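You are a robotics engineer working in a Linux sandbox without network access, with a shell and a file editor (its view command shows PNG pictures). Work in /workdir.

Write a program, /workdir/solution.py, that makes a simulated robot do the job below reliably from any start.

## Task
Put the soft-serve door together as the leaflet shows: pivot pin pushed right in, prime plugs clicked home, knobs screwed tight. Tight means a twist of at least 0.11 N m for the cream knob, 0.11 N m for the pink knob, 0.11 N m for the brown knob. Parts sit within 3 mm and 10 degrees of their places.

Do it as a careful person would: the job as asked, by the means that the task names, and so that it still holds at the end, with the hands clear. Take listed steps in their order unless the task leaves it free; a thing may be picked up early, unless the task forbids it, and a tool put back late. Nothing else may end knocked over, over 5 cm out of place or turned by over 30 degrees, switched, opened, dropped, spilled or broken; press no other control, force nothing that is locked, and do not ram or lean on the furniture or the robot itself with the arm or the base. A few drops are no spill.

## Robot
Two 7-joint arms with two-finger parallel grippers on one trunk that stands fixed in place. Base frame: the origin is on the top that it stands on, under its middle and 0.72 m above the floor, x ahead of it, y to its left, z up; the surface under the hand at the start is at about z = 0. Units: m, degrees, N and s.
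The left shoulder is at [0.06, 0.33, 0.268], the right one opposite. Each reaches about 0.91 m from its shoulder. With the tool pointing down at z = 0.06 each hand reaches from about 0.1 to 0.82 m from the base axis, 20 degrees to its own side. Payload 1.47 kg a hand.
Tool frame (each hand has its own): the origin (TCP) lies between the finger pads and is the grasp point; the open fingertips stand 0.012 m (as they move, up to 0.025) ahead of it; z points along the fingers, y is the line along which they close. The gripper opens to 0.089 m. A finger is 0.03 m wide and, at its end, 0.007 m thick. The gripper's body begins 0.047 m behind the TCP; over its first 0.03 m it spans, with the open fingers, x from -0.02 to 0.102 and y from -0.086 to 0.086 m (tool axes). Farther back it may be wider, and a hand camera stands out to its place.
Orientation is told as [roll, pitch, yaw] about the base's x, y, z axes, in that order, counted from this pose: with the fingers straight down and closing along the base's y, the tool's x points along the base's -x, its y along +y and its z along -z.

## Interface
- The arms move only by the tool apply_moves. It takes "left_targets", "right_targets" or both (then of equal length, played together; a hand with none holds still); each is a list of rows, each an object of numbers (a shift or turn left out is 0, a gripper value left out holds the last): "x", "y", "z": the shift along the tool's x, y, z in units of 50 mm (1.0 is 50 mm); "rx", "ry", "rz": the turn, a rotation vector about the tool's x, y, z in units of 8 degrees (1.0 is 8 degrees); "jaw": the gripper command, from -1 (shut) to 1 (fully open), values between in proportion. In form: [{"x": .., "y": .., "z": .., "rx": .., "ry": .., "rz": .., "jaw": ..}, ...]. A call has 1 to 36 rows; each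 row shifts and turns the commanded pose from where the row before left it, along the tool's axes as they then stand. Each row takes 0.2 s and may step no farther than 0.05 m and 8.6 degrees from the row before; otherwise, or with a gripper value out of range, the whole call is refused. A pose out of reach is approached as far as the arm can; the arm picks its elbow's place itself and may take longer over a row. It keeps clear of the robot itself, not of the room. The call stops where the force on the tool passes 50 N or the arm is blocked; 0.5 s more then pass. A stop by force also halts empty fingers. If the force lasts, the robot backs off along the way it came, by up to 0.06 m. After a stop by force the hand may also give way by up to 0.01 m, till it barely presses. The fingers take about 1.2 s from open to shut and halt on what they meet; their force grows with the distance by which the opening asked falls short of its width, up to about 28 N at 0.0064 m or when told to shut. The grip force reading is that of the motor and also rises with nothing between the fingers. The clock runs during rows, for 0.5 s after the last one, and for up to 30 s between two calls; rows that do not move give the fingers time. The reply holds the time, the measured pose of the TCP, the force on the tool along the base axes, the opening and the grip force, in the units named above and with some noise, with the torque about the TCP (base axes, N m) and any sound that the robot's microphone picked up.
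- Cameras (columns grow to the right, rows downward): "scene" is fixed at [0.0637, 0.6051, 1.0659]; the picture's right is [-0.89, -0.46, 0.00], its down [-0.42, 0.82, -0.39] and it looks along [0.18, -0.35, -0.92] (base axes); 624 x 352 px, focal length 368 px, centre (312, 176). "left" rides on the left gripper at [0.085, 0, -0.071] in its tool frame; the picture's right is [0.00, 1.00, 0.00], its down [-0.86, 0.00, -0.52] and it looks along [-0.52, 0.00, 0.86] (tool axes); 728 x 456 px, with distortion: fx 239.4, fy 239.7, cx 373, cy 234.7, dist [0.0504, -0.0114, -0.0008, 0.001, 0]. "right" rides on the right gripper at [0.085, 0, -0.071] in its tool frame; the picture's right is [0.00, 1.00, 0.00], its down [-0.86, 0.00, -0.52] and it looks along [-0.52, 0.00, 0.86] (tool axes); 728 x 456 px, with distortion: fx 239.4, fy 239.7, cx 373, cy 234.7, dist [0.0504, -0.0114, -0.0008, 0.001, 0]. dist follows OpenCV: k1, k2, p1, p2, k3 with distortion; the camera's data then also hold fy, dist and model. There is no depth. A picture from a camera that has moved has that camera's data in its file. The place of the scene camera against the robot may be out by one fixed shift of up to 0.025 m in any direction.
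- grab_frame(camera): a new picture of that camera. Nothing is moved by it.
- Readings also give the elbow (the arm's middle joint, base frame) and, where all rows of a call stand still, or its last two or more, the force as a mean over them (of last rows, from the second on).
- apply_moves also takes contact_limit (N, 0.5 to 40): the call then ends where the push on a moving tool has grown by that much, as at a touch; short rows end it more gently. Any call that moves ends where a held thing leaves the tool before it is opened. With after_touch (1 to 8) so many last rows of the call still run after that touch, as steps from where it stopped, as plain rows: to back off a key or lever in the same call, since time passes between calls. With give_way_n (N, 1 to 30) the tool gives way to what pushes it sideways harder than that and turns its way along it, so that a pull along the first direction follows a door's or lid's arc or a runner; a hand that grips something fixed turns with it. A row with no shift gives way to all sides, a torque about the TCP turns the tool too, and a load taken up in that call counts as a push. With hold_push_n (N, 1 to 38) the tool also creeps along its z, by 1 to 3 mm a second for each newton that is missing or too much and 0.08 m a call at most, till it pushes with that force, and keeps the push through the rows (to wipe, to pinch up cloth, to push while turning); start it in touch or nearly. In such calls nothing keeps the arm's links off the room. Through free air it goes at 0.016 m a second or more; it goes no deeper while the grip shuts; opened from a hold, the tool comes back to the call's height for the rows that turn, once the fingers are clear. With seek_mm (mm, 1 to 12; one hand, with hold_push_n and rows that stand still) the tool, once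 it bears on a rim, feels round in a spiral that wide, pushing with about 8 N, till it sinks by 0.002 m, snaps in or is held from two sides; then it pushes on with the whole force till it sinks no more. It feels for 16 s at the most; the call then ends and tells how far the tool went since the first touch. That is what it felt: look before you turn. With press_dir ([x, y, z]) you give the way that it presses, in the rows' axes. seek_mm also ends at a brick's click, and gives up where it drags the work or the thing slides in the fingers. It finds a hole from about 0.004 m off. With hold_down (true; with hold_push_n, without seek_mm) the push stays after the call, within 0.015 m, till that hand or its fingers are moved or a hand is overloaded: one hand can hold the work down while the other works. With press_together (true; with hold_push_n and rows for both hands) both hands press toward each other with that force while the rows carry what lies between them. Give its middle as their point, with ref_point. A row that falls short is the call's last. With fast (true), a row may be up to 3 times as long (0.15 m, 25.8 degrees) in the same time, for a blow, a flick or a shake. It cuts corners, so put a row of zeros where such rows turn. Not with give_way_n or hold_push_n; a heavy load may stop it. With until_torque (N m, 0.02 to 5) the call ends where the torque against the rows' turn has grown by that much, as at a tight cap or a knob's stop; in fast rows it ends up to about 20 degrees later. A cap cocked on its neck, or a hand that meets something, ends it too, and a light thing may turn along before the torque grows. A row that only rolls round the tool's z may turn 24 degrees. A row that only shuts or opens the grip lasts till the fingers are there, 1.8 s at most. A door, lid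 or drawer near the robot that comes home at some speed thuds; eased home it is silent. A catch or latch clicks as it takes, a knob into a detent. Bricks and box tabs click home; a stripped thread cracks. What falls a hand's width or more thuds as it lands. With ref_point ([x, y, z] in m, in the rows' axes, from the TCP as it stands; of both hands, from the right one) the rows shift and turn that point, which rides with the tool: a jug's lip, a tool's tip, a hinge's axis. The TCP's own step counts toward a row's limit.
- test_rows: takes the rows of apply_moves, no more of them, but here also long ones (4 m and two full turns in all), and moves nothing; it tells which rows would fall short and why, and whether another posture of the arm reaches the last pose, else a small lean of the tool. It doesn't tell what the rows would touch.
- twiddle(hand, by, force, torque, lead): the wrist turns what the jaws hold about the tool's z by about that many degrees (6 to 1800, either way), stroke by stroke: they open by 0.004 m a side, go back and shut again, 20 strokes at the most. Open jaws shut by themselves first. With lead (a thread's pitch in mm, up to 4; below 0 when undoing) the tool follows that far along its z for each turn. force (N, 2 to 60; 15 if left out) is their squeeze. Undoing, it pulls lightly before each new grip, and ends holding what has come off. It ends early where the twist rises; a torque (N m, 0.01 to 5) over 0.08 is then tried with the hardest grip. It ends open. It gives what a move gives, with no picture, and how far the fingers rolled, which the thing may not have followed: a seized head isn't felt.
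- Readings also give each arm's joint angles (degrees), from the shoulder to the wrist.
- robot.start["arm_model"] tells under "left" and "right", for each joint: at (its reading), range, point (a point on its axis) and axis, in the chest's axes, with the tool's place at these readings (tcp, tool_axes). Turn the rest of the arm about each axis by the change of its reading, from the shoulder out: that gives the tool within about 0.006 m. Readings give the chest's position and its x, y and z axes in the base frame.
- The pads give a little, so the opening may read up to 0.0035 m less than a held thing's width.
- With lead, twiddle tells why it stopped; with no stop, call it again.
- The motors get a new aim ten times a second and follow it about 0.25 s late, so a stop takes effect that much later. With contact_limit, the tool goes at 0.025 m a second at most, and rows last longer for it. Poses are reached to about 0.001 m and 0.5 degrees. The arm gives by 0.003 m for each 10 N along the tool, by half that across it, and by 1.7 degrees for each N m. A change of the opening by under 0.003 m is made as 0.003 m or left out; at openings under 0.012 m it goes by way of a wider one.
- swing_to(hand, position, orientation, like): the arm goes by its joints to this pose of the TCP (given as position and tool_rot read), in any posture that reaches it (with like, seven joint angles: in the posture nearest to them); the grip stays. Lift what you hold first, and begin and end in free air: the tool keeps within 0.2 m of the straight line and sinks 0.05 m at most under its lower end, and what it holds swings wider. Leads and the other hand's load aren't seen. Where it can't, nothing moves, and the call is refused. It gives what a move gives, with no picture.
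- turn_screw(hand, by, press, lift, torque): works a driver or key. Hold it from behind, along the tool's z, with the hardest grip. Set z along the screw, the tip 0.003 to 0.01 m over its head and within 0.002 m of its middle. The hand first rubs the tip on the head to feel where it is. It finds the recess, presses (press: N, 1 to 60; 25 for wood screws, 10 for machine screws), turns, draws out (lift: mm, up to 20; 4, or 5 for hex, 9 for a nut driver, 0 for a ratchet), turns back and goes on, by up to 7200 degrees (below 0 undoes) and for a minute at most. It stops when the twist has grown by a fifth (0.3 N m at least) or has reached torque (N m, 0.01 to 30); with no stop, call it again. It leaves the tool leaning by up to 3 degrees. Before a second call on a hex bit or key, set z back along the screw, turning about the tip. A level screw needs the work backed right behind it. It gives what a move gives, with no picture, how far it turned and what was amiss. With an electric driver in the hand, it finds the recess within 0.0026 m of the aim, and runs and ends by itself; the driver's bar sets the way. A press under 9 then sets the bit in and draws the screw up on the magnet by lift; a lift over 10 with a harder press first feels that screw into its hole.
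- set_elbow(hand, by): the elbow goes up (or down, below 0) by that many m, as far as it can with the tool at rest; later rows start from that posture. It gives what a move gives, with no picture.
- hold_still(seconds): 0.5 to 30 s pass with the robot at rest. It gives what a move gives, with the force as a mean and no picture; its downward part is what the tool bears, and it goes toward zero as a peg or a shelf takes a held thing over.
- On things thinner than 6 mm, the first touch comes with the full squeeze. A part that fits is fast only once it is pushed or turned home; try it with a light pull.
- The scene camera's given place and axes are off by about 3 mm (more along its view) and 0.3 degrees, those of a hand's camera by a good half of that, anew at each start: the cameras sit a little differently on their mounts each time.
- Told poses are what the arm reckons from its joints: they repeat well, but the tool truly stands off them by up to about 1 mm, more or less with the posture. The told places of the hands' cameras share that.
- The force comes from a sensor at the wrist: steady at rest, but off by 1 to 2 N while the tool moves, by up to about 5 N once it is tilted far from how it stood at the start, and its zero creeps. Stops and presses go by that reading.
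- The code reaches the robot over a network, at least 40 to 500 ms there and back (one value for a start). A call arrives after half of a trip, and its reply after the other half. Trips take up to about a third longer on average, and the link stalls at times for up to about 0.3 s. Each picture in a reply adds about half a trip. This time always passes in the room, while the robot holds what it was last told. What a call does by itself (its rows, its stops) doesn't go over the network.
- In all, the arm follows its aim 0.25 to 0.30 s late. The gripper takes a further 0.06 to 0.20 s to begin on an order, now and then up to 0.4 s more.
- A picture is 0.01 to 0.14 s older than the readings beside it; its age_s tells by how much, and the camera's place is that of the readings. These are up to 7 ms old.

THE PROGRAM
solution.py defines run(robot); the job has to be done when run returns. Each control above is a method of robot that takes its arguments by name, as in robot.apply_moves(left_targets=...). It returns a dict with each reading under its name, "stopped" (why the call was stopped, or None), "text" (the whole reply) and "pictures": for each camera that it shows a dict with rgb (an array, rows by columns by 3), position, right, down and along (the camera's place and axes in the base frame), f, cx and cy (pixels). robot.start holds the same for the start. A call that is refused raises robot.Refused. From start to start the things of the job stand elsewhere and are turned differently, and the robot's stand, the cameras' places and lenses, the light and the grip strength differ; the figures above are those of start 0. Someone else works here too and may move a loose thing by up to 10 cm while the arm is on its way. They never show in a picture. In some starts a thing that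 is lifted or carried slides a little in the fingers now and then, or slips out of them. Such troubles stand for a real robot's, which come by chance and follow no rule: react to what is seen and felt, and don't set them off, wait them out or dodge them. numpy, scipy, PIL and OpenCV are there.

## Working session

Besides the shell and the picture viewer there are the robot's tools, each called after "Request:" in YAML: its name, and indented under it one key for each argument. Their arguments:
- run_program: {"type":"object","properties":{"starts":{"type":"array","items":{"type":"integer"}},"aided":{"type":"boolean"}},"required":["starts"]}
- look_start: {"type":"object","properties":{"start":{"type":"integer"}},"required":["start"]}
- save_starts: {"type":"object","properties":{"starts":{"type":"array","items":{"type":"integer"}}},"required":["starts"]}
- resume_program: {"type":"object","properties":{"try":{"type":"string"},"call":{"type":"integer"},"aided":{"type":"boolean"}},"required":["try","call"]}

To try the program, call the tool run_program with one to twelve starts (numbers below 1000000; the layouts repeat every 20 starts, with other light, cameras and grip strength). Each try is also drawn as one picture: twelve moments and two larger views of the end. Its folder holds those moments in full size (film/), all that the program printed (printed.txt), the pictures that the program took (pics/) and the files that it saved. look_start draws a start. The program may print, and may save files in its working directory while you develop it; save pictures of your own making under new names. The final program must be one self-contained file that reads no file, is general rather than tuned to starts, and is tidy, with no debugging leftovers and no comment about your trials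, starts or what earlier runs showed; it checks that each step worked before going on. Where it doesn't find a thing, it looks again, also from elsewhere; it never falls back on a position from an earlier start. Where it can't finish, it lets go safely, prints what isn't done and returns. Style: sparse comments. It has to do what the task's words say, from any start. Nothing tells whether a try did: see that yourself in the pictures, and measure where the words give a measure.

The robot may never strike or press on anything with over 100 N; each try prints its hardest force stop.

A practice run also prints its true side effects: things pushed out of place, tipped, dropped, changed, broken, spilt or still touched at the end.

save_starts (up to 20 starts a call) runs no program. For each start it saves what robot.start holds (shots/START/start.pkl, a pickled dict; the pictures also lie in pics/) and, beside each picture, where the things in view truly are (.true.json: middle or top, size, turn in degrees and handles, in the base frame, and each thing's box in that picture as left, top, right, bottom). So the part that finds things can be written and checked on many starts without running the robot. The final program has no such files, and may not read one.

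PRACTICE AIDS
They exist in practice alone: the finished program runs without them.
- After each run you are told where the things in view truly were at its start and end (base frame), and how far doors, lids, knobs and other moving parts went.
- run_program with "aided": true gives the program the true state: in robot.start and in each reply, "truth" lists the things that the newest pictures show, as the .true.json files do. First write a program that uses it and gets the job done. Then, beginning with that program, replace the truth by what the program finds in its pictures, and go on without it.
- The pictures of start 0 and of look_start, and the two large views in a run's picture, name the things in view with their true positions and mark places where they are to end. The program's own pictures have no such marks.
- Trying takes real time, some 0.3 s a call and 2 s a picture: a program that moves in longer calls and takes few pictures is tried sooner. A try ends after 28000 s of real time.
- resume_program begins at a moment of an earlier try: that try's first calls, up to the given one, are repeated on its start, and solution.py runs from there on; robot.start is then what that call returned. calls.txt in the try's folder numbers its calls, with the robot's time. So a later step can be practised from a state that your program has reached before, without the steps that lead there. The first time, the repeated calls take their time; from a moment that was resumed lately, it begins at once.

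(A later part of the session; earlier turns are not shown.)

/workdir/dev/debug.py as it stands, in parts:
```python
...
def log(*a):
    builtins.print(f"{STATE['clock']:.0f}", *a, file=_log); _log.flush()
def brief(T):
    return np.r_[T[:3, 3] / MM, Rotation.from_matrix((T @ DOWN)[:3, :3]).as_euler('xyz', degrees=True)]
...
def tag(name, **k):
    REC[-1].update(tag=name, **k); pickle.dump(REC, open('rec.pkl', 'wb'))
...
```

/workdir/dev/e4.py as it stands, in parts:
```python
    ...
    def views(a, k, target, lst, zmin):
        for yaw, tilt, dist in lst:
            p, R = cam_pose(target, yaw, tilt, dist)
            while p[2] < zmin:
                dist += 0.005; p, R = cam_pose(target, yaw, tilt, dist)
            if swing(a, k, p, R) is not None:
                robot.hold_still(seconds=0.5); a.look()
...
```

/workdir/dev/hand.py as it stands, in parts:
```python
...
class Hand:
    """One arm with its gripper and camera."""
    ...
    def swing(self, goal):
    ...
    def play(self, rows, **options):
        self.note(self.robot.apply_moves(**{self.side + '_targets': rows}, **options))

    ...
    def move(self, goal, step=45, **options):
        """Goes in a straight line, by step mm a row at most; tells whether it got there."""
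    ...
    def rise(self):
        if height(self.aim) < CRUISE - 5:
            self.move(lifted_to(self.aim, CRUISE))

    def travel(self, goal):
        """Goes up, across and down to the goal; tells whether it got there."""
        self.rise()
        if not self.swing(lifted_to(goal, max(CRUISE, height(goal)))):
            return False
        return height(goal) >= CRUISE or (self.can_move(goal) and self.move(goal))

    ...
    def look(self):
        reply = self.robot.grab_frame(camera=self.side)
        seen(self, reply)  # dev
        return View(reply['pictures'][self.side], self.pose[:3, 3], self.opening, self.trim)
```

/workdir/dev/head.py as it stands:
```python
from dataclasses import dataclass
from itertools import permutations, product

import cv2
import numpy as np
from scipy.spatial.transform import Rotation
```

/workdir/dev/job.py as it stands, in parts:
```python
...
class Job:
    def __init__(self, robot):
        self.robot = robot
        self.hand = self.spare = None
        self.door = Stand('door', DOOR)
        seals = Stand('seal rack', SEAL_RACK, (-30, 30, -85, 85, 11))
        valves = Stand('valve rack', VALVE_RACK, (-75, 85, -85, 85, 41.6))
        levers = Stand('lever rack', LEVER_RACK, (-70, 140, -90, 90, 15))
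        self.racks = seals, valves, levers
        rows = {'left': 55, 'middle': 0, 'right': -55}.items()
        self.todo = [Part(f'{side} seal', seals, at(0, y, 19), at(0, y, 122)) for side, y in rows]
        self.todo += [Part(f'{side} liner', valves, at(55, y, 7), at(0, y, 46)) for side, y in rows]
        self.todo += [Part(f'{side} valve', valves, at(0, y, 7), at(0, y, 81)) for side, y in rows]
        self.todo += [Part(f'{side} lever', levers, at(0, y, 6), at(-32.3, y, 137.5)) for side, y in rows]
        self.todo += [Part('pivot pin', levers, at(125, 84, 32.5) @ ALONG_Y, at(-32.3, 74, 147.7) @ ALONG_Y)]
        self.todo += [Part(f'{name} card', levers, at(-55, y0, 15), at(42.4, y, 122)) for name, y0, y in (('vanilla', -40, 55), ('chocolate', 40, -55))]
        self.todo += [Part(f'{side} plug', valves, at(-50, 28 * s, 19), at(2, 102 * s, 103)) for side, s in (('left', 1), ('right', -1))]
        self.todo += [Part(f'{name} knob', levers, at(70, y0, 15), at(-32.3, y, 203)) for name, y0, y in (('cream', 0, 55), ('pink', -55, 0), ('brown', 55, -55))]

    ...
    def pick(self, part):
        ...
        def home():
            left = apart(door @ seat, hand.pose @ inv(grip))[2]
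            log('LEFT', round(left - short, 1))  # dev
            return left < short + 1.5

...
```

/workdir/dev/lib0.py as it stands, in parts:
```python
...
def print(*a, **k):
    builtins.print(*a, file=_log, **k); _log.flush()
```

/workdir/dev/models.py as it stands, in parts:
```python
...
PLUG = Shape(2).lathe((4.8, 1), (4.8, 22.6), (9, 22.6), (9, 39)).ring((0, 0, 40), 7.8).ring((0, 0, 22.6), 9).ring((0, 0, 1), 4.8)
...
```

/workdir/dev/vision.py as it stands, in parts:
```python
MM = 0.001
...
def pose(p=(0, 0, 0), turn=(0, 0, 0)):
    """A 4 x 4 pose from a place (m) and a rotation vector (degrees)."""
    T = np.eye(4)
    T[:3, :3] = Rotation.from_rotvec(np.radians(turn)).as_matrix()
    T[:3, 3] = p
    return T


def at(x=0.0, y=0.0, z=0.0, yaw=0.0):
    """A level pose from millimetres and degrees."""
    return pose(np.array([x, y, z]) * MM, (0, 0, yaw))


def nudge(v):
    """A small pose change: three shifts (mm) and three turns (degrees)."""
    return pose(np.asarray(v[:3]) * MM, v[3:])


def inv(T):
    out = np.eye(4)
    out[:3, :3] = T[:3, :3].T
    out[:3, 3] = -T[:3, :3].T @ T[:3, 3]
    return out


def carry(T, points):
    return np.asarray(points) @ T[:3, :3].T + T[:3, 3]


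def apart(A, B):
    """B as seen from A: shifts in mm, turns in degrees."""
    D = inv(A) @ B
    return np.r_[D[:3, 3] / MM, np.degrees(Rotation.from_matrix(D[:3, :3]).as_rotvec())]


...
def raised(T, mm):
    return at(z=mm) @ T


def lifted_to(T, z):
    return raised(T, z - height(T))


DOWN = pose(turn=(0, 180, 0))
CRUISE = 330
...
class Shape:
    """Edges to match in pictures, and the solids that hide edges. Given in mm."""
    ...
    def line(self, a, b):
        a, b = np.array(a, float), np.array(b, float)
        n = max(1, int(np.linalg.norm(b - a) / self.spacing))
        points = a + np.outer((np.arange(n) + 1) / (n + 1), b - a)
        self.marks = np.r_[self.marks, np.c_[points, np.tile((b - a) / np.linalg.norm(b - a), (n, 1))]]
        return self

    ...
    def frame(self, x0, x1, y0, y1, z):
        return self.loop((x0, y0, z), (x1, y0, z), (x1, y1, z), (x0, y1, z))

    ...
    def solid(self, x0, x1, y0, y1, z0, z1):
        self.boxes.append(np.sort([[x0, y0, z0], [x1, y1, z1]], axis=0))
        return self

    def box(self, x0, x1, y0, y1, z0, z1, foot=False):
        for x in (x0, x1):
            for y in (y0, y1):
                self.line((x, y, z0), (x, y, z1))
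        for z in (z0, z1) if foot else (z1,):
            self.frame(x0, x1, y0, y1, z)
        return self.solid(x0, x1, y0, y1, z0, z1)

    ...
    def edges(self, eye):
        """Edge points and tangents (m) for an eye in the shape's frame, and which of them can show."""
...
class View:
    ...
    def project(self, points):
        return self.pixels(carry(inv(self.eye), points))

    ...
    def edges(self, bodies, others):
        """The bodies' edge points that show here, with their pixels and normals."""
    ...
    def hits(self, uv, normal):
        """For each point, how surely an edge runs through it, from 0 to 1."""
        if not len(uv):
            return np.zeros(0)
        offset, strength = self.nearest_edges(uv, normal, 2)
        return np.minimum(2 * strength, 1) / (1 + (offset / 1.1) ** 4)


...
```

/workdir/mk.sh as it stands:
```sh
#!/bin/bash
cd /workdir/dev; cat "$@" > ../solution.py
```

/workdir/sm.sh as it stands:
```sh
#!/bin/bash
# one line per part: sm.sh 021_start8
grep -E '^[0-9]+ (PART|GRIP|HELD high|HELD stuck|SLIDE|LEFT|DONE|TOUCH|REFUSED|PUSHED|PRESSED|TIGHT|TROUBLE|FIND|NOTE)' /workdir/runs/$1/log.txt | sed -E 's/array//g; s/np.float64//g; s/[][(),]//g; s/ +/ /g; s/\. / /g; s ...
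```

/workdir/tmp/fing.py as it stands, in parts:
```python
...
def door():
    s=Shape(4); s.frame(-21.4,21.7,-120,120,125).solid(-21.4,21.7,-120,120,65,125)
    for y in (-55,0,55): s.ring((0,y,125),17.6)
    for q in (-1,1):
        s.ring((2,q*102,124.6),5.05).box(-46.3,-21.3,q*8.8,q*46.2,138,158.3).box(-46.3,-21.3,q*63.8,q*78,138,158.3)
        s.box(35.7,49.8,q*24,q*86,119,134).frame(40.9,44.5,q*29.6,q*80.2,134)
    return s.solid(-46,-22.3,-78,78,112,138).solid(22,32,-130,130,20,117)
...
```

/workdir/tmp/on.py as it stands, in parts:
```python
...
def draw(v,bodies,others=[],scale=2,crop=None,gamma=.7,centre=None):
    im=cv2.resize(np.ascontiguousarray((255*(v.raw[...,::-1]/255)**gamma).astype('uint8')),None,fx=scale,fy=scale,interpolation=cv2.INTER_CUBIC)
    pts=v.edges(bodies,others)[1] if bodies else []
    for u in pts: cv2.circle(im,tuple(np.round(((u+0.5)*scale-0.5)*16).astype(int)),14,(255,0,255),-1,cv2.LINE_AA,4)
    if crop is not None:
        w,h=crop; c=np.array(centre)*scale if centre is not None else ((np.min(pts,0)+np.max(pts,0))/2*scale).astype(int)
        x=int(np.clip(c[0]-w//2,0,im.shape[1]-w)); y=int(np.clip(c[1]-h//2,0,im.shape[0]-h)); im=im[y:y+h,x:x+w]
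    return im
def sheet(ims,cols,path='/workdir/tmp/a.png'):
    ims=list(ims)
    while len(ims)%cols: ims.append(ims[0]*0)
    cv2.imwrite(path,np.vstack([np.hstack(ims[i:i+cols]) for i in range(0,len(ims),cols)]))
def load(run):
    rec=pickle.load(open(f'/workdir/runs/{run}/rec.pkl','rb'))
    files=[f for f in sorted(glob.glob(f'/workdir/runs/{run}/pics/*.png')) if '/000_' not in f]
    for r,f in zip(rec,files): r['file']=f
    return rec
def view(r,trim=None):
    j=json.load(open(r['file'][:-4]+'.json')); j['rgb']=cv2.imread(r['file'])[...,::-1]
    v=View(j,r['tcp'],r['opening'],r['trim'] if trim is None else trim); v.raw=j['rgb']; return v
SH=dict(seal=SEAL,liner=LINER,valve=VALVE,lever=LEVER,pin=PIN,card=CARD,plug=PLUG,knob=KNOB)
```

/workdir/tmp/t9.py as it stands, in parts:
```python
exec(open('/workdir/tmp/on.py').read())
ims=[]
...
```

View /workdir/tmp/a.png

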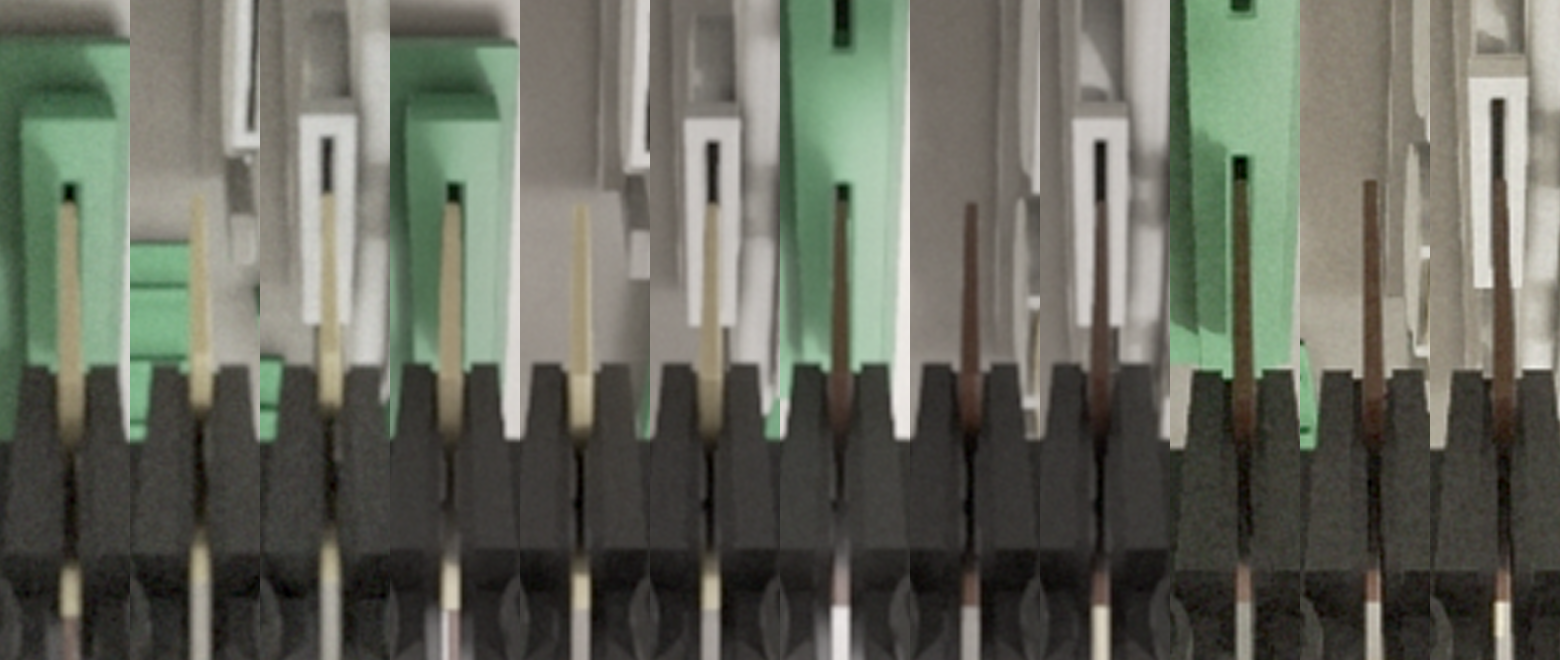

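```bash
cd /workdir && cat > tmp/t10.py <<'E'
exec(open('/workdir/tmp/on.py').read())
import sys
SH['card']=Shape(0.7).box(-1.5,1.5,-25,25,0,60,foot=True)
def score(views,shape,held,moved):
    v=views[0]
    p,uv,n=v.edges([(shape,v.tool@held)],[])
    if not len(uv): return 0
    w=np.abs(((v.project(carry(v.tool@moved@inv(held)@inv(v.tool),p))-uv)*n).sum(1))
    w=np.clip(w/0.4,0,1)**2
    return np.min([x.hits(uv,n) for x in views],0)@w/(w.sum()+1)
rows={}
for run in sys.argv[1:]:
    rec=load(run)
    for a,b in zip(rec,rec[1:]):
        if a['tag']=='cruise' and b['tag']=='high' and 'seal' not in a['part'] and a['opening']>1:
            sort=a['part'].split()[-1]; vs=[view(a),view(b)]; held=inv(b['grip'])
            down=-vs[1].tool[2,:3]*(1,0,1)
            mm=np.arange(-18,25,0.5)
            s=np.array([score(vs,SH[sort],pose(down*m*MM)@held,pose(down*(m+1)*MM)@held) for m in mm])
            k=s.argmax(); far=np.abs(mm-mm[k])>3; k2=np.where(far,s,0).argmax()
            rows.setdefault(sort,[]).append(f'{mm[k]:.1f}:{s[k]:.2f}/{mm[k2]:.0f}:{s[k2]:.2f}')
for k,v in rows.items(): print(k,' '.join(v))
E
time python3 tmp/t10.py 022_start{0,1,14,19,2,9}
```

```text
liner 0.0:0.58/8:0.31 0.0:0.57/8:0.32 0.0:0.53/8:0.41 0.0:0.50/8:0.41 -1.5:0.51/8:0.36 1.0:0.51/8:0.20 0.0:0.54/9:0.25 -0.5:0.50/7:0.23 -0.5:0.48/8:0.21 -1.0:0.46/-10:0.24 0.0:0.47/-10:0.25 -1.0:0.50/8:0.26 -1.5:0.47/8:0.25 -0.5:0.54/8:0.26 -0.5:0.51/9:0.25 0.0:0.52/9:0.28 1.0:0.50/8:0.22 -0.5:0.52/8:0.26 0.0:0.50/8:0.26 0.5:0.49/8:0.27 -1.5:0.47/8:0.38 -1.5:0.50/8:0.42 -1.5:0.49/8:0.38 0.0:0.50/8:0.38
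valve 0.0:0.78/4:0.44 0.0:0.65/4:0.41 0.5:0.59/-3:0.30 0.0:0.69/4:0.28 0.0:0.72/-4:0.28 1.0:0.54/4:0.35 -0.5:0.67/3:0.42 0.0:0.66/4:0.41 0.0:0.71/4:0.40 0.5:0.68/4:0.44 1.0:0.66/4:0.37 0.5:0.67/4:0.33 0.0:0.69/4:0.32 0.0:0.72/4:0.39 0.0:0.73/4:0.39 -1.0:0.77/2:0.43
lever 0.0:0.44/-6:0.31 -2.0:0.45/-6:0.35 -2.0:0.49/-6:0.29 -2.0:0.49/20:0.28 -1.0:0.60/-7:0.33 0.0:0.46/-8:0.32 0.0:0.45/-8:0.29 -1.5:0.56/19:0.33 -1.5:0.54/19:0.30 -1.5:0.55/19:0.32 -3.0:0.47/0:0.27 -3.0:0.48/18:0.31 0.0:0.68/8:0.35 -1.5:0.49/-6:0.36 -0.5:0.54/-6:0.32 -2.0:0.43/-6:0.31 -1.5:0.47/-6:0.30 -1.5:0.48/-6:0.33 -1.0:0.55/20:0.29 -1.5:0.53/-7:0.29 -0.5:0.64/20:0.34 -0.5:0.63/20:0.32 -0.5:0.64/-6:0.41 -0.5:0.59/-6:0.31
pin -1.5:0.40/2:0.24 -1.0:0.40/2:0.23 -0.5:0.35/17:0.21 -2.5:0.33/1:0.27 -1.0:0.45/2:0.31 0.5:0.40/-3:0.33
card -5.5:0.30/14:0.29 14.0:0.30/-6:0.24 0.0:0.38/7:0.33 0.5:0.44/7:0.31 0.0:0.35/-12:0.31 0.5:0.39/-12:0.32 0.5:0.40/-12:0.32 0.5:0.43/-10:0.37 0.0:0.52/-16:0.33
plug -2.0:0.61/-14:0.26 -1.0:0.50/-14:0.25 0.0:0.39/-12:0.23 0.0:0.56/-18:0.31 0.5:0.54/-18:0.29 -1.0:0.60/-10:0.24 -1.0:0.60/-12:0.24 -0.5:0.50/-8:0.26 -0.5:0.45/-10:0.26
knob -0.5:0.82/3:0.33 -0.5:0.89/3:0.34 0.0:0.79/4:0.33 0.5:0.67/4:0.31 -1.0:0.75/-4:0.35 -1.5:0.64/-5:0.35 -0.5:0.83/3:0.35 0.0:0.77/4:0.33 -0.5:0.83/3:0.31
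real	0m24.045s
user	0m23.604s
sys	0m0.265s
```

```bash
cd /workdir && cat > tmp/t9.py <<'E'
exec(open('/workdir/tmp/on.py').read())
ims=[]
S=Shape(0.7)
for y,z in ((25,0),(25,60),(-25,60),(-25,0)): S.line((-1.5,y,z),(1.5,y,z))
S.solid(-1.5,1.5,-25,25,0,60)
for run,names,dz in (('022_start14',['vanilla'],6),('022_start19',['vanilla','chocolate'],0),('022_start9',['vanilla','chocolate'],0),('022_start2',['vanilla','chocolate'],0)):
  rec=load(run)
  for n in names:
    for tg in ('cruise','high'):
        r=[r for r in rec if r['tag']==tg and r['part'].startswith(n)][0]
        v=view(r); T=v.tool@at(z=dz)@inv(r['grip'])
        ims.append(draw(v,[(S,T)],scale=4,crop=(110,800),centre=(373,262),gamma=.5))
    print(v.edges([(S,T)],[])[1][:,1].round(1))
sheet(ims,14)
E
python3 tmp/t9.py
```

```text
[328.9 328.9 328.9 328.9 251.9 251.9 251.9 251.9 197.8 197.8 197.8 197.8]
[337.8 337.8 337.8 337.8 260.  260.  260.  260.  201.9 201.9 201.9 201.9]
[337.2 337.2 337.2 337.2 259.1 259.1 259.2 259.2 201.  201.  201.  201. ]
[340.4 340.4 340.4 340.4 260.7 260.7 260.7 260.7 200.6 200.6 200.6 200.6]
[335.6 335.6 335.6 335.6 266.7 266.7 266.7 266.7 194.5 194.5 194.5 194.5]
[341.7 341.7 341.7 341.7 263.9 263.9 263.9 263.9 204.2 204.2 204.2 204.2]
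[342.4 342.4 342.4 342.4 265.1 265.1 265.1 265.1 205.  205.  205.  205. ]
```

View /workdir/tmp/a.png

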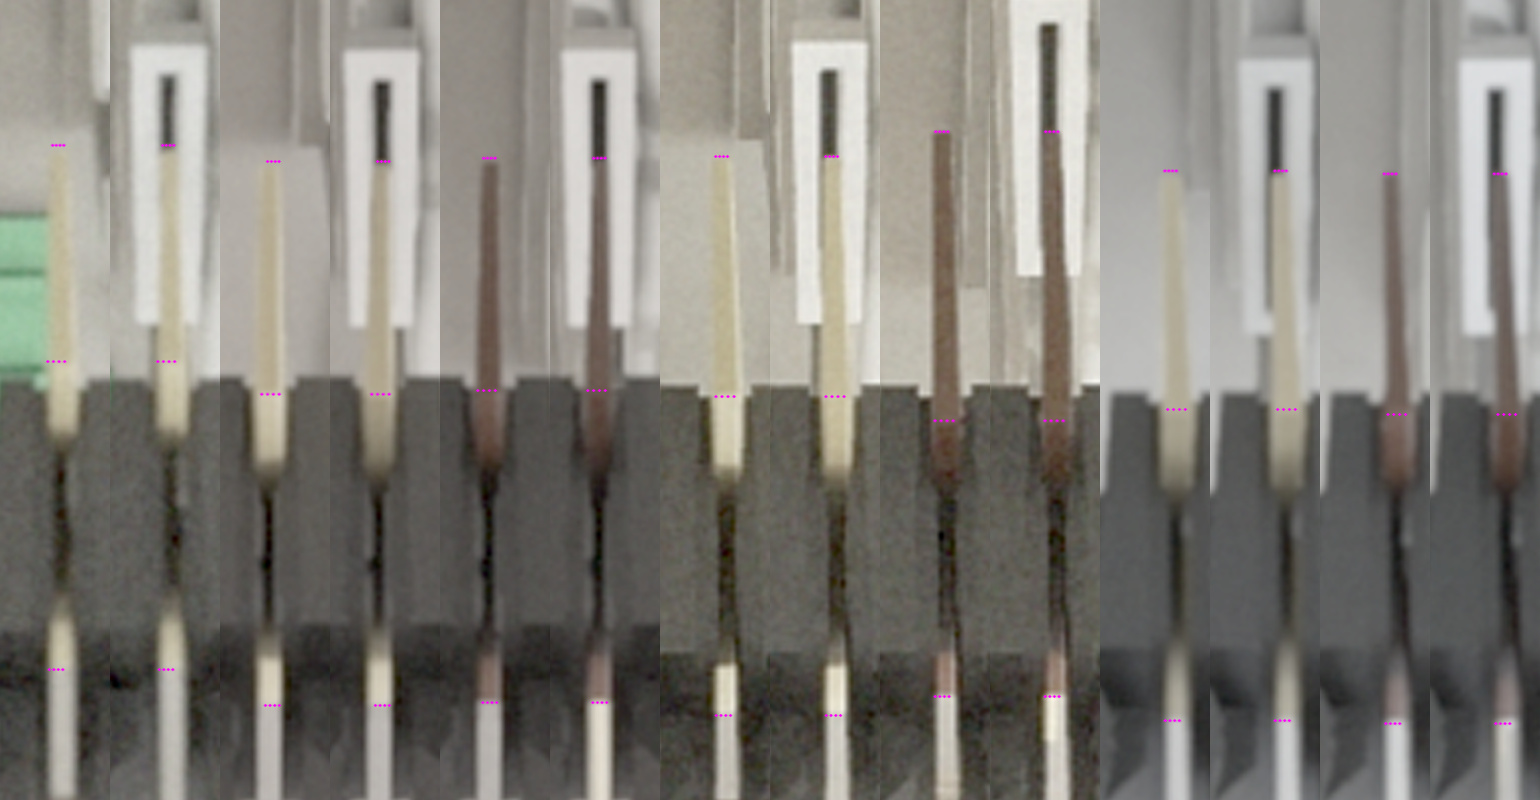

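```bash
cd /workdir
cat > tmp/t9.py <<'E'
exec(open('/workdir/tmp/on.py').read())
ims=[]
rec=load('022_start19')
for n in ('left plug','right plug'):
    for tg in ('lifted','high','hover','seated','done'):
        r=[r for r in rec if r['tag']==tg and r['part']==n][0]
        v=view(r); T=v.tool@inv(r['grip']) if tg!='done' else r['door']@r['seat']
        ims.append(draw(v,[(PLUG,T)],scale=4,crop=(300,400),centre=(373,265 if tg!='done' else 215),gamma=.6))
sheet(ims,5)
E
python3 tmp/t9.py; for s in 2 9; do ./sm.sh 022_start$s | grep -E 'plug|stuck' | cut -c1-330; done
```

```text
right liner: GRIP 30 6 0 55.6 -30 0 | H 33.7 0 0.4 -1.3 0 0| SLIDE 0.57 fall -0.5 0.0| LEFT 19.4| HELD stuck 33.7 -1.2 0.2 -0.7 0 2| H 33.7 -1.1 0.5 -0.6 0 2| SLIDE 0.5 pitch -3.0 0.06| LEFT 34.0| HELD stuck 33.7 -2 0.2 -1 0 3| LEFT -0.4| DONE 0.8 98.0 236 195 91 -120.0 0 236 195.2 45.8 -30.1|
middle lever: | H 10.9 0.2 0.5 -1.4 1 0| SLIDE 0.46 yaw 0.5 0.04| LEFT 20.4| HELD stuck 10.9 0 0.9 -0.7 1 0| H 10.9 -0.7 0.3 -0.9 1 0| SLIDE 0.47 yaw 0.5 0.04| LEFT -0.5| DONE 0.64 223.0 219 250 173 -89.0 0 203 250.1 137.2 -0.1|
right lever: | H 10.9 -0.3 0 -0.4 0 0| SLIDE 0.47 x -1.0 0.04| LEFT 3.1| HELD stuck 10.9 -0.4 -0.3 -1.2 0 0| H 10.9 -0.7 -0.2 -0.1 0 0| SLIDE 0.48 x -1.0 0.03| LEFT -1.1| DONE 0.65 223.0 219 195 173 -90.0 0 203.3 194.9 137.4 -0.1|
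chocolate card: GRIP -90 0 0 70 0 0.| H 2.7 1.1 0.4 -1.1 0 0| SLIDE 0.46 fall 0.5 0.01| LEFT 10.3| HELD stuck 2.7 1.4 -0.3 -0.9 0 0| H 2.7 1.2 0.7 0.2 0 0| SLIDE 0.46 fall 1.0 0.01| LEFT 10.7| HELD stuck 2.7 1.3 -0.1 -0.5 0 0| LEFT 0.0| DONE 0.78 85.0 278 194 152 -90.0 0 278 195.3 121.8 0 |
left plug: | H 18.0 None| SLIDE 0.39 fall 0.0 0.0| LEFT 1.4| PRESSED 1.1 -0.5 -7.6 -0.1 -0.1 0.1 False| DONE 0.32 71.0 None 237.4 352 102.8 -0.2|
right plug: GRIP 60 11 0 3.9 -60 12 | H 17.7 None| SLIDE 0.57 fall 0.0 0.0| LEFT 2.4| HELD stuck 17.7 None| H 17.7 None| SLIDE 0.56 fall 0.5 0.01| LEFT 1.7| HELD stuck 17.7 None| LEFT -5.8| PRESSED 0.5 0.5 -5.5 0.1 0 -0.2 True| DONE 0.56 71.0 None 237.6 148 102.7 -60 |
right liner: | H 33.6 -0.2 -0.4 -0.4 0 0| SLIDE 0.56 fall 0.5 0.0| LEFT 63.8| HELD stuck 33.6 0 0 0.2 0 1| H 33.6 -0.3 -0.8 -0.5 0 0| SLIDE 0.55 fall 0.5 0.0| LEFT -0.4| DONE 0.85 97.0 235 -305 91 -90.0 0 235.3 -304.9 46.3 0.1|
left lever: GRIP 0 6 0 13.7 0 0 | H 10.8 0.2 -0.6 -0.4 0 0| SLIDE 0.65 yaw 0.5 0.02| LEFT 20.2| HELD stuck 10.8 0.2 -0.1 -0.6 0 0| H 10.8 0.4 -0.4 0 0 0| SLIDE 0.67 yaw 0.5 0.02| LEFT -0.6| DONE 0.65 222.0 219 -195 173 -90.0 0 203 -195.1 137.7 0 |
left plug: | H 18.0 None| SLIDE 0.53 fall -1.0 0.09| LEFT 1.7| HELD stuck 18.0 None| H 18.0 None| SLIDE 0.54 fall -1.0 0.08| LEFT 2.0| HELD stuck 18.0 None| LEFT -6.0| PRESSED 0.7 -1.2 0.2 -0.1 0.1 0.2 True| DONE 0.7 71.0 None 237.2 -147.8 103.1 0 |
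right plug: | H 18.0 None| SLIDE 0.49 x -1.0 0.06| LEFT 1.8| HELD stuck 18.0 None| H 18.0 None| SLIDE 0.44 x -1.0 0.08| LEFT 1.3| PRESSED 1.1 0.2 0.4 0.2 0.1 -0.2 True| DONE 0.71 71.0 None 237.1 -352.1 103.3 0 |
```

View /workdir/tmp/a.png

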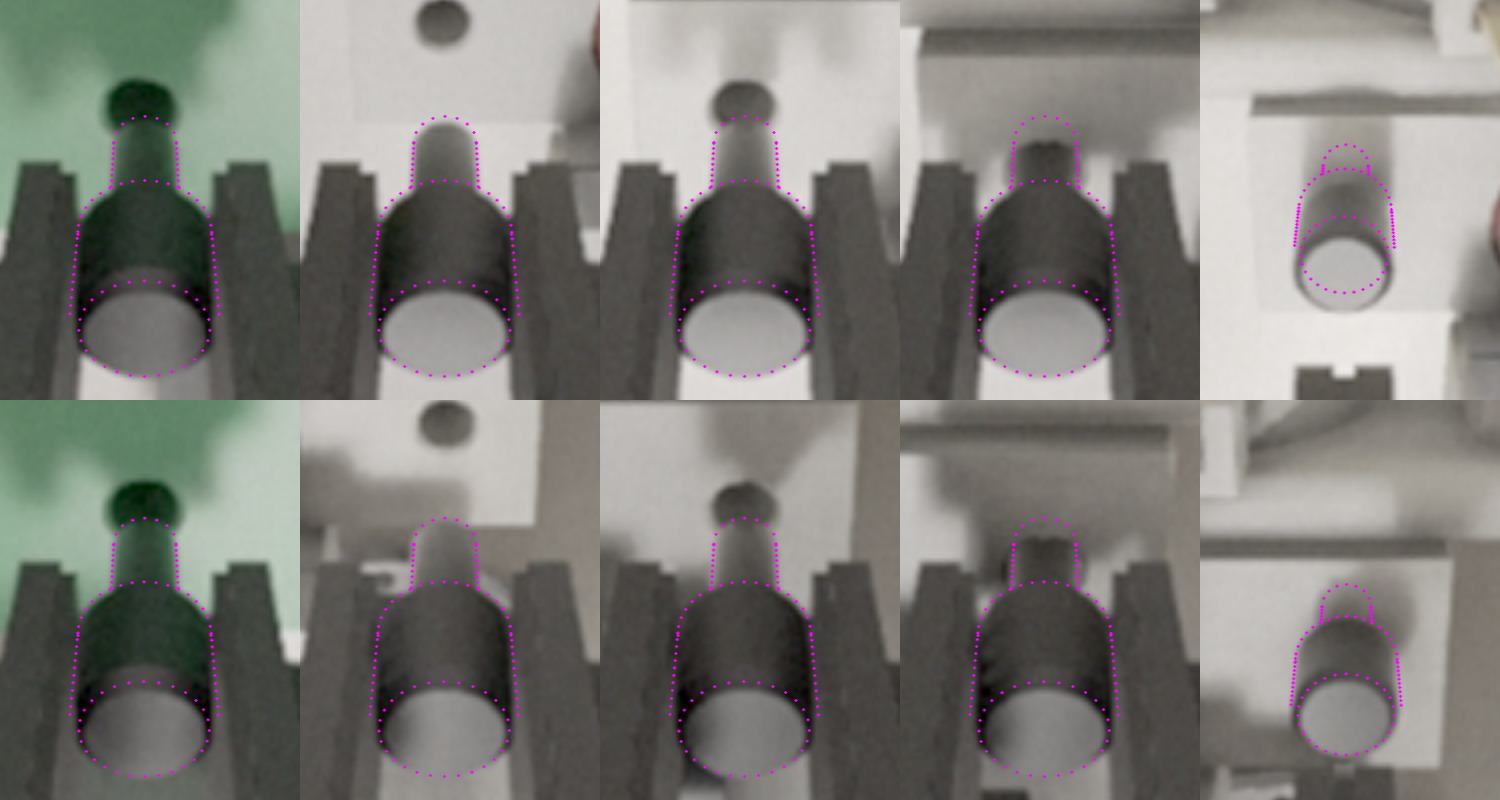

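```bash
cd /workdir && grep -n '' runs/022_start2/calls.txt | sed -n '1,3p' | cut -c1-200; grep -n 'contact_limit.: 35\|contact_limit=35' runs/022_start{2,19}/calls.txt | cut -c1-160; grep -E 'press_plug' runs/022_start{2,19}/log.txt | grep -v stops | cut -c1-150 | head -8; grep -E 'press_plug' runs/022_start19/log.txt | cut -c1-150 | tail -2
```

```text
1:1 3.7 s swing_to
2:2 3.8 s grab_frame
3:3 6.7 s swing_to
runs/022_start2/log.txt:679     move<press_plug [237.1 350.9 200.   -0.4   0.1 179.9] w 27.5 0.1 F [-0.4, 0.4, 0.0] q [ -6 -67   0 167  -1  80  -6] 
runs/022_start2/log.txt:680     move<press_plug [237.3 351.9 192.2   0.1   0.2 179.9] w 27.5 0.0 F [-0.7, 0.6, 0.2] q [ -6 -67  -1 168  -1  78  -6] 
runs/022_start2/log.txt:681     jaws<press_plug [237.4 351.8 192.2   0.1   0.2 179.9] w 0.0 22.5 F [-0.7, 0.4, 0.4] q [ -6 -67  -1 168  -1  78  -6] 
runs/022_start2/log.txt:684     move<press_plug [238.7 352.6 174.7   0.1  -0.1 179.8] w 0.0 22.8 F [-0.7, 0.3, 0.4] q [ -6 -66  -1 171  -1  75  -7] st
runs/022_start2/log.txt:732     move<press_plug [241.6 148.6 194.7   0.1 -10.8 180. ] w 27.5 0.0 F [-1.1, 0.9, -0.2] q [ 37 -35   2 152   8  71  35] 
runs/022_start2/log.txt:734     move<press_plug [ 238.   148.6  192.3    0.     0.1 -179.9] w 27.5 0.1 F [-0.7, 0.7, 0.1] q [ 37 -44   8 159   6  65  
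runs/022_start2/log.txt:735     jaws<press_plug [ 237.8  148.7  192.1    0.     0.1 -179.9] w 0.0 22.8 F [-0.8, 0.8, 0.0] q [ 37 -44   8 159   6  65  
runs/022_start2/log.txt:737     move<press_plug [ 237.9  147.6  172.7   -0.1   -0.  -179.9] w 0.0 22.4 F [-1.1, 0.9, 0.1] q [ 37 -42   8 162   6  61  
598     jaws<press_plug [ 237.3 -352.1  191.4    0.2   -0.1 -179.9] w 0.0 22.5 F [0.1, -0.3, 0.0] q [ -6 -67  -1 168  -1  78  -6] 
600     move<press_plug [ 238.2 -352.7  166.7    0.2   -0.  -179.9] w 0.0 21.9 F [-8.8, 1.3, 25.1] q [ -6 -66  -1 172  -1  74  -6] heard: snap
```

```bash
cd /workdir && awk '$2>=679 && $2<=686' runs/022_start2/calls.txt; sed -n 679,682p runs/022_start2/log.txt | cut -c1-60; grep -E 'jaws<press_plug|PRESSED' runs/022_start2/log.txt | cut -c1-50; for s in 2 19; do t=$(grep 'jaws<press_plug' runs/022_start$s/log.txt | head -1 | cut -d' ' -f1); awk -v t=$t '$2>=t-2 && $2<=t+4' runs/022_start$s/calls.txt; done
```

```text
533 679.8 s apply_moves
534 681.2 s apply_moves
535 683.6 s apply_moves
536 684.5 s apply_moves
537 684.7 s grab_frame
631 DOOR [ 0.1  0.2 -0.1  0.  -0.   0. ]
632     move<insert [277.9 194.7 206.4  -0.2  -0.1  89.8] w 
634     move<insert [277.9 195.1 198.7  -0.1  -0.1  89.8] w 
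634 LEFT 10.7
681     jaws<press_plug [237.4 351.8 192.2   0.1  
684 PRESSED [ 1.1 -0.5 -7.6 -0.1 -0.1  0.1] False
735     jaws<press_plug [ 237.8  148.7  192.1    0
737 PRESSED [ 0.5  0.5 -5.5  0.1 -0.  -0.2] True
533 679.8 s apply_moves
534 681.2 s apply_moves
535 683.6 s apply_moves
536 684.5 s apply_moves
537 684.7 s grab_frame
492 561.2 s apply_moves
493 562.0 s apply_moves
494 563.1 s apply_moves
495 565.4 s apply_moves
496 566.2 s apply_moves
497 566.2 s grab_frame
```

```bash
cd /workdir && cat > dev/e15.py <<'E'
def run(robot):
    hand = Hand(robot, 'left')
    top = hand.pose
    hand.move(raised(top, -8))
    for i in range(9, 42):
        hand.move(raised(top, -i), 2)
        F = robot.hold_still(seconds=0.5)['left_force']
        log('E', i, brief(hand.pose)[:3], F, 'snap' in hand.text)
        if F[2] > 46 or hand.stopped: break
    hand.move(top)
    for k in range(2):
        hand.move(raised(top, -45), 1.5, contact_limit=40)
        hand.move(top)
E
./mk.sh head.py debug.py vision.py models.py hand.py e15.py
```

```text
(no output)
```

Request:
resume_program:
  try: "022_start2"
  call: 534
  aided: true

```text
start 2: the program ran to its end; ended at 766 s after 72 calls; force stops 0; side effects: none; picture: runs/024_start2/film.png
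truly, at the start (base frame, m): spout seal middle [0.232, 0.609, 0.021], turned -89.0 degrees; spout liner middle [0.119, 0.59, 0.052], turned -83.0 degrees; draw valve middle [0.065, 0.584, 0.048], turned -83.0 degrees; draw lever middle [0.213, -0.021, 0.042], turned -115.0 degrees; spout seal middle [0.233, 0.554, 0.021], turned -89.0 degrees; spout liner middle [0.126, 0.536, 0.052], turned -83.0 degrees; draw valve middle [0.071, 0.529, 0.048], turned -83.0 degrees; draw lever middle [0.19, -0.071, 0.042], turned -115.0 degrees; spout seal middle [0.233, 0.499, 0.021], turned -89.0 degrees; spout liner middle [0.133, 0.481, 0.052], turned -83.0 degrees; draw valve middle [0.078, 0.475, 0.048], turned -83.0 degrees; pivot pin middle [0.287, -0.121, 0.032], turned -12.0 degrees; cream knob middle [0.239, -0.095, 0.039], turned -115.0 degrees; pink knob middle [0.215, -0.144, 0.039], turned -115.0 degrees; prime plug middle [0.018, 0.551, 0.039], turned -83.0 degrees; prime plug middle [0.025, 0.495, 0.039], turned -83.0 degrees
truly, at the end (base frame, m): spout seal middle [0.236, 0.305, 0.124], turned -89.0 degrees; spout liner middle [0.236, 0.305, 0.091], turned -90.0 degrees; draw valve middle [0.236, 0.305, 0.122], turned -90.0 degrees; draw lever middle [0.218, 0.305, 0.173], turned -90.0 degrees; spout seal middle [0.236, 0.25, 0.124], turned -90.0 degrees; spout liner middle [0.236, 0.25, 0.091], turned -90.0 degrees; draw valve middle [0.236, 0.249, 0.122], turned -90.0 degrees; draw lever middle [0.219, 0.25, 0.173], turned -89.0 degrees; spout seal middle [0.235, 0.195, 0.124], turned -92.0 degrees; spout liner middle [0.236, 0.195, 0.091], turned -121.0 degrees; draw valve middle [0.236, 0.195, 0.122], turned -90.0 degrees; draw lever middle [0.219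, 0.195, 0.173], turned -90.0 degrees; vanilla card middle [0.278, 0.305, 0.152], turned -90.0 degrees; cream knob middle [0.239, -0.095, 0.039], turned -115.0 degrees; pink knob middle [0.215, -0.144, 0.039], turned -115.0 degrees; brown knob middle [0.262, -0.045, 0.039], turned -115.0 degrees
```

```bash
cd /workdir && d=$(ls -d runs/024*); grep ' E ' $d/log.txt | sed 's/  */ /g' | cut -d' ' -f3- | paste -sd';' | cut -c1-2500; tail -4 $d/log.txt | cut -c1-220
```

```text
9 [237.5 352. 183.5] [-0.6, 0.3, 0.8] False;10 [237.9 351.9 182.8] [-1.3, 0.5, 2.4] False;11 [238. 352.3 182.1] [-1.2, 0.7, 3.8] False;12 [238.2 352.4 181.8] [-1.2, 0.6, 4.5] False;13 [237.6 352. 181.2] [-1.3, 0.9, 5.0] False;14 [238.4 352.4 180.9] [-1.3, 0.8, 6.5] False;15 [238. 351.7 177.4] [-1.0, 0.2, 0.3] False;16 [237.7 352. 177.2] [-1.2, 0.6, 2.6] False;17 [237.7 352.1 176.1] [-1.3, 0.8, 2.7] False;18 [238.1 352.2 175.8] [-0.9, 0.8, 4.4] False;19 [237.8 352.2 175.7] [-1.6, 1.1, 6.3] False;20 [238.4 352.7 175.5] [-2.0, 1.2, 7.5] False;21 [238.3 352.8 175.3] [-2.1, 1.1, 7.8] False;22 [238.4 352.6 174.6] [-2.4, 1.4, 9.0] False;23 [238.4 352.7 174.5] [-2.6, 1.4, 9.7] False;24 [238.5 352.8 174.3] [-3.7, 1.3, 11.7] False;25 [238.6 352.6 174.1] [-4.8, 1.7, 14.3] False;26 [238.8 352.8 174.1] [-5.8, 1.6, 16.1] False;27 [239. 352.7 173.9] [-7.7, 3.3, 18.5] False;28 [239. 352.8 173.7] [-7.9, 1.9, 20.1] False;29 [239. 352.9 173.6] [-7.5, 2.1, 20.1] False;30 [238.6 352.6 173.3] [-8.7, 2.0, 22.2] False;31 [238.8 353. 172.9] [-10.9, 3.4, 24.9] False;32 [238.6 352.5 167.2] [-4.7, 1.7, 14.9] True;33 [238.8 352.9 167.2] [-6.0, 1.2, 17.2] False;34 [238.9 353. 167.1] [-7.6, 0.7, 19.3] False;35 [238.8 352.9 167.2] [-8.4, 0.6, 21.3] False;36 [238.8 352.8 167.2] [-7.1, 1.5, 22.5] False;37 [238.9 352.9 167.2] [-10.5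, 0.3, 25.4] False;38 [239. 352.9 167.2] [-9.3, 1.1, 26.9] False;39 [239. 352.9 167.2] [-10.2, 1.1, 29.0] False;40 [239. 352.9 167.2] [-11.3, 1.1, 31.1] False;41 [239.1 352.9 167.2] [-12.3, 0.7, 33.1] False
758     move<run [238.8 352.1 167.4   0.1   0.1 179.9] w 0.0 23.1 F [-1.2, 0.8, 1.0] q [ -6 -66  -1 172  -1  74  -6] stopped in row 29 (left hand): CONTACT
759     move<run [237.8 352.1 191.9   0.1   0.1 179.9] w 0.0 22.8 F [-0.7, 1.0, -0.2] q [ -6 -67  -1 168  -1  78  -6] 
765     move<run [238.4 351.8 167.5   0.    0.  179.9] w 0.0 21.4 F [-1.2, 1.1, 1.6] q [ -6 -66  -1 172  -1  74  -6] stopped in row 30 (left hand): CONTACT
766     move<run [238.1 351.9 191.8   0.1   0.1 179.9] w 0.0 22.7 F [-0.7, 0.8, -0.2] q [ -6 -67  -1 168  -1  78  -6] 
```

```bash
cd /workdir
cat > dev/e16.py <<'E'
def run(robot):
    job = Job(robot)
    job.survey()
    hand = job.hand
    rng = np.random.default_rng(int(abs(job.racks[0].frame[0, 3]) * 1e6))
    def survey(name):
        side = np.sign(hand.base[1])
        for x, y in ((320, 300 * side), (330, 0), (300, 520 * side)):
            hand.travel(at(x, y, 360, 180) @ DOWN)
            hand.look(); tag(name, door=job.door.frame, racks=[r.frame for r in job.racks], present=[p.name for r in job.racks for p in r.parts])
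    survey('before')
    for i in (0, 3, 6, 9, 13, 15, 18, 12, 1, 4, 7, 10, 14, 16, 19):
        part = job.todo[i]
        try:
            grip, seat, short = job.pick(part)
        except Trouble as t:
            log('TROUBLE', t); continue
        a = lifted_to(hand.aim, CRUISE); b = lifted_to(job.door.frame @ seat @ grip, CRUISE)
        hand.rise()
        u = rng.uniform(0, 1)
        pa, pb = complex(*(a[:2, 3] - hand.base)), complex(*(b[:2, 3] - hand.base))
        def along(u):
            p = pa * (pb / pa) ** u
            T = a @ nudge(apart(a, b) * u); T[:2, 3] = hand.base + (p.real, p.imag); return T
        hand.swing(along(u))
        rows = hand.rows(along(u + 0.35), 30); rows[0]['jaw'] = (part.kind.spread + 10) / 44.4 - 1
        hand.play(rows); hand.aim = hand.pose
        robot.hold_still(seconds=4)
        log('DROP', part.name, brief(along(u + 0.1))[:2])
        hand.travel(at(320, 250 * np.sign(hand.base[1]), 360, 180) @ DOWN)
    survey('after')
E
./mk.sh head.py debug.py vision.py models.py hand.py job.py e16.py
```

```text
(no output)
```

Request:
run_program:
  starts: [2,9]
  aided: true

```text
start 2: the program ran to its end; ended at 484 s after 326 calls; force stops 0; side effects: none; picture: runs/025_start2/film.png
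truly, at the start (base frame, m): spout seal middle [0.232, 0.609, 0.021], turned -89.0 degrees; spout liner middle [0.119, 0.59, 0.052], turned -83.0 degrees; draw valve middle [0.065, 0.584, 0.048], turned -83.0 degrees; draw lever middle [0.213, -0.021, 0.042], turned -115.0 degrees; spout seal middle [0.233, 0.554, 0.021], turned -89.0 degrees; spout liner middle [0.126, 0.536, 0.052], turned -83.0 degrees; draw valve middle [0.071, 0.529, 0.048], turned -83.0 degrees; draw lever middle [0.19, -0.071, 0.042], turned -115.0 degrees; spout seal middle [0.233, 0.499, 0.021], turned -89.0 degrees; spout liner middle [0.133, 0.481, 0.052], turned -83.0 degrees; draw valve middle [0.078, 0.475, 0.048], turned -83.0 degrees; pivot pin middle [0.287, -0.121, 0.032], turned -12.0 degrees; cream knob middle [0.239, -0.095, 0.039], turned -115.0 degrees; pink knob middle [0.215, -0.144, 0.039], turned -115.0 degrees; prime plug middle [0.018, 0.551, 0.039], turned -83.0 degrees; prime plug middle [0.025, 0.495, 0.039], turned -83.0 degrees
truly, at the end (base frame, m): spout seal middle [0.291, 0.543, 0.002], turned 116.0 degrees; spout liner middle [0.158, 0.44, 0.014], turned -76.0 degrees; draw valve middle [0.256, 0.271, 0.134], turned -128.0 degrees; draw lever middle [0.239, 0.052, 0.007], turned 78.0 degrees; spout seal middle [0.406, 0.155, 0.002], turned -97.0 degrees; spout liner middle [0.268, 0.295, 0.15], turned -178.0 degrees; draw valve middle [0.22, 0.519, 0.022], turned -60.0 degrees; draw lever middle [0.509, 0.819, 0.007], turned -172.0 degrees; spout seal middle [0.24, 0.507, 0.028], turned -3.0 degrees; spout liner middle [0.132, 0.481, 0.052], turned -83.0 degrees; draw valve middle [0.078, 0.475, 0.048], turned -83.0 degrees; draw lever middle [0.166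, -0.121, 0.042], turned -115.0 degrees; pivot pin middle [0.247, -0.002, 0.018], turned 141.0 degrees; vanilla card middle [0.367, 0.02, 0.002], turned 169.0 degrees; chocolate card middle [0.425, 0.352, 0.002], turned -13.0 degrees; cream knob middle [0.239, -0.094, 0.039], turned -115.0 degrees

start 9: the program ran to its end; ended at 968 s after 814 calls; force stops 0; side effects: none; picture: runs/025_start9/film.png
truly, at the start (base frame, m): spout seal middle [0.369, 0.078, 0.021], turned -85.0 degrees; spout liner middle [0.224, 0.051, 0.052], turned -104.0 degrees; draw valve middle [0.17, 0.064, 0.048], turned -104.0 degrees; draw lever middle [0.181, -0.512, 0.042], turned -88.0 degrees; spout seal middle [0.373, 0.024, 0.021], turned -85.0 degrees; spout liner middle [0.21, -0.002, 0.052], turned -104.0 degrees; draw valve middle [0.157, 0.011, 0.048], turned -104.0 degrees; draw lever middle [0.183, -0.567, 0.042], turned -88.0 degrees; spout seal middle [0.378, -0.031, 0.021], turned -85.0 degrees; spout liner middle [0.197, -0.056, 0.052], turned -104.0 degrees; draw valve middle [0.143, -0.042, 0.048], turned -104.0 degrees; draw lever middle [0.185, -0.622, 0.042], turned -88.0 degrees; pivot pin middle [0.293, -0.566, 0.032], turned 16.0 degrees; vanilla card middle [0.114, -0.61, 0.045], turned -88.0 degrees; chocolate card middle [0.111, -0.53, 0.045], turned -88.0 degrees; cream knob middle [0.238, -0.565, 0.039], turned -88.0 degrees
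truly, at the end (base frame, m): spout seal middle [0.529, -0.126, 0.01], turned -90.0 degrees; spout liner middle [0.233, -0.092, 0.016], turned -28.0 degrees; draw valve middle [0.296, 0.078, 0.012], turned 178.0 degrees; draw lever middle [0.364, -0.218, 0.007], turned -179.0 degrees; spout seal middle [0.652, -0.051, 0.016], turned -46.0 degrees; spout liner middle [0.278, -0.287, 0.146], turned 30.0 degrees; draw valve middle [-0.009, -0.115, 0.012], turned -13.0 degrees; draw lever middle [0.183, -0.568, 0.042], turned -88.0 degrees; spout seal middle [0.378, -0.031, 0.021], turned -85.0 degrees; spout liner middle [0.197, -0.056, 0.052], turned -104.0 degrees; draw valve middle [0.143, -0.042, 0.048], turned -104.0 degrees; draw lever middle [0.185, -0.623, 0.042], turned -88.0 degrees; pivot pin middle [0.254, -0.543, 0.021], turned 12.0 degrees; vanilla card middle [0.201, -0.559, 0.029], turned -89.0 degrees; chocolate card middle [0.283, -0.556, 0.021], turned 40.0 degrees; cream knob middle [0.238, -0.566, 0.039], turned -74.0 degrees
```

```bash
cd /workdir && for s in 2 9; do grep -E 'DROP|TROUBLE' runs/025_start$s/log.txt | sed 's/  */ /g' | cut -d' ' -f3- | paste -sd';'; done; cat > tmp/t9.py <<'E'
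exec(open('/workdir/tmp/on.py').read())
ims=[]
for run in ('025_start2','025_start9'):
  rec=load(run)
  ims+=[draw(view(r),[],scale=1.25)[::-1,::-1] for r in rec if r['tag']=='after']
sheet([ims[i] for i in (0,3,1,4,2,5)],2)
E
python3 tmp/t9.py
```

```text
left seal [262.9 539.5];left liner [251.1 393.7];left valve [236.4 308.1];left lever [219.3 34.9];vanilla card [243.6 58.3];left plug [235.2 385.3];pink knob [244.6 64.8];pivot pin [238.4 137.4];middle seal [237. 252.1];middle liner [249.3 283.2];middle valve [156.7 503.5];middle lever [201.3 254.7];chocolate card [279.3 203.1];right plug [252.5 163.8];brown knob [210.8 175.7]
left seal [ 279.3 -124. ];left liner [245.6 -84.4];left valve [ 234.6 -201. ];left lever [ 238.2 -237.2];vanilla card [ 250.1 -530.9];left plug [152.5 12.9];pink knob [ 282.3 -362.3];pivot pin [ 271. -360.6];middle seal [ 327.3 -101.1];middle liner [ 239.6 -236.4];middle valve [ 237.4 -164.1];it is out of reach;chocolate card [ 275.9 -286.3];right plug [ 249.3 -326.2];brown knob [ 235.5 -364.9]
```

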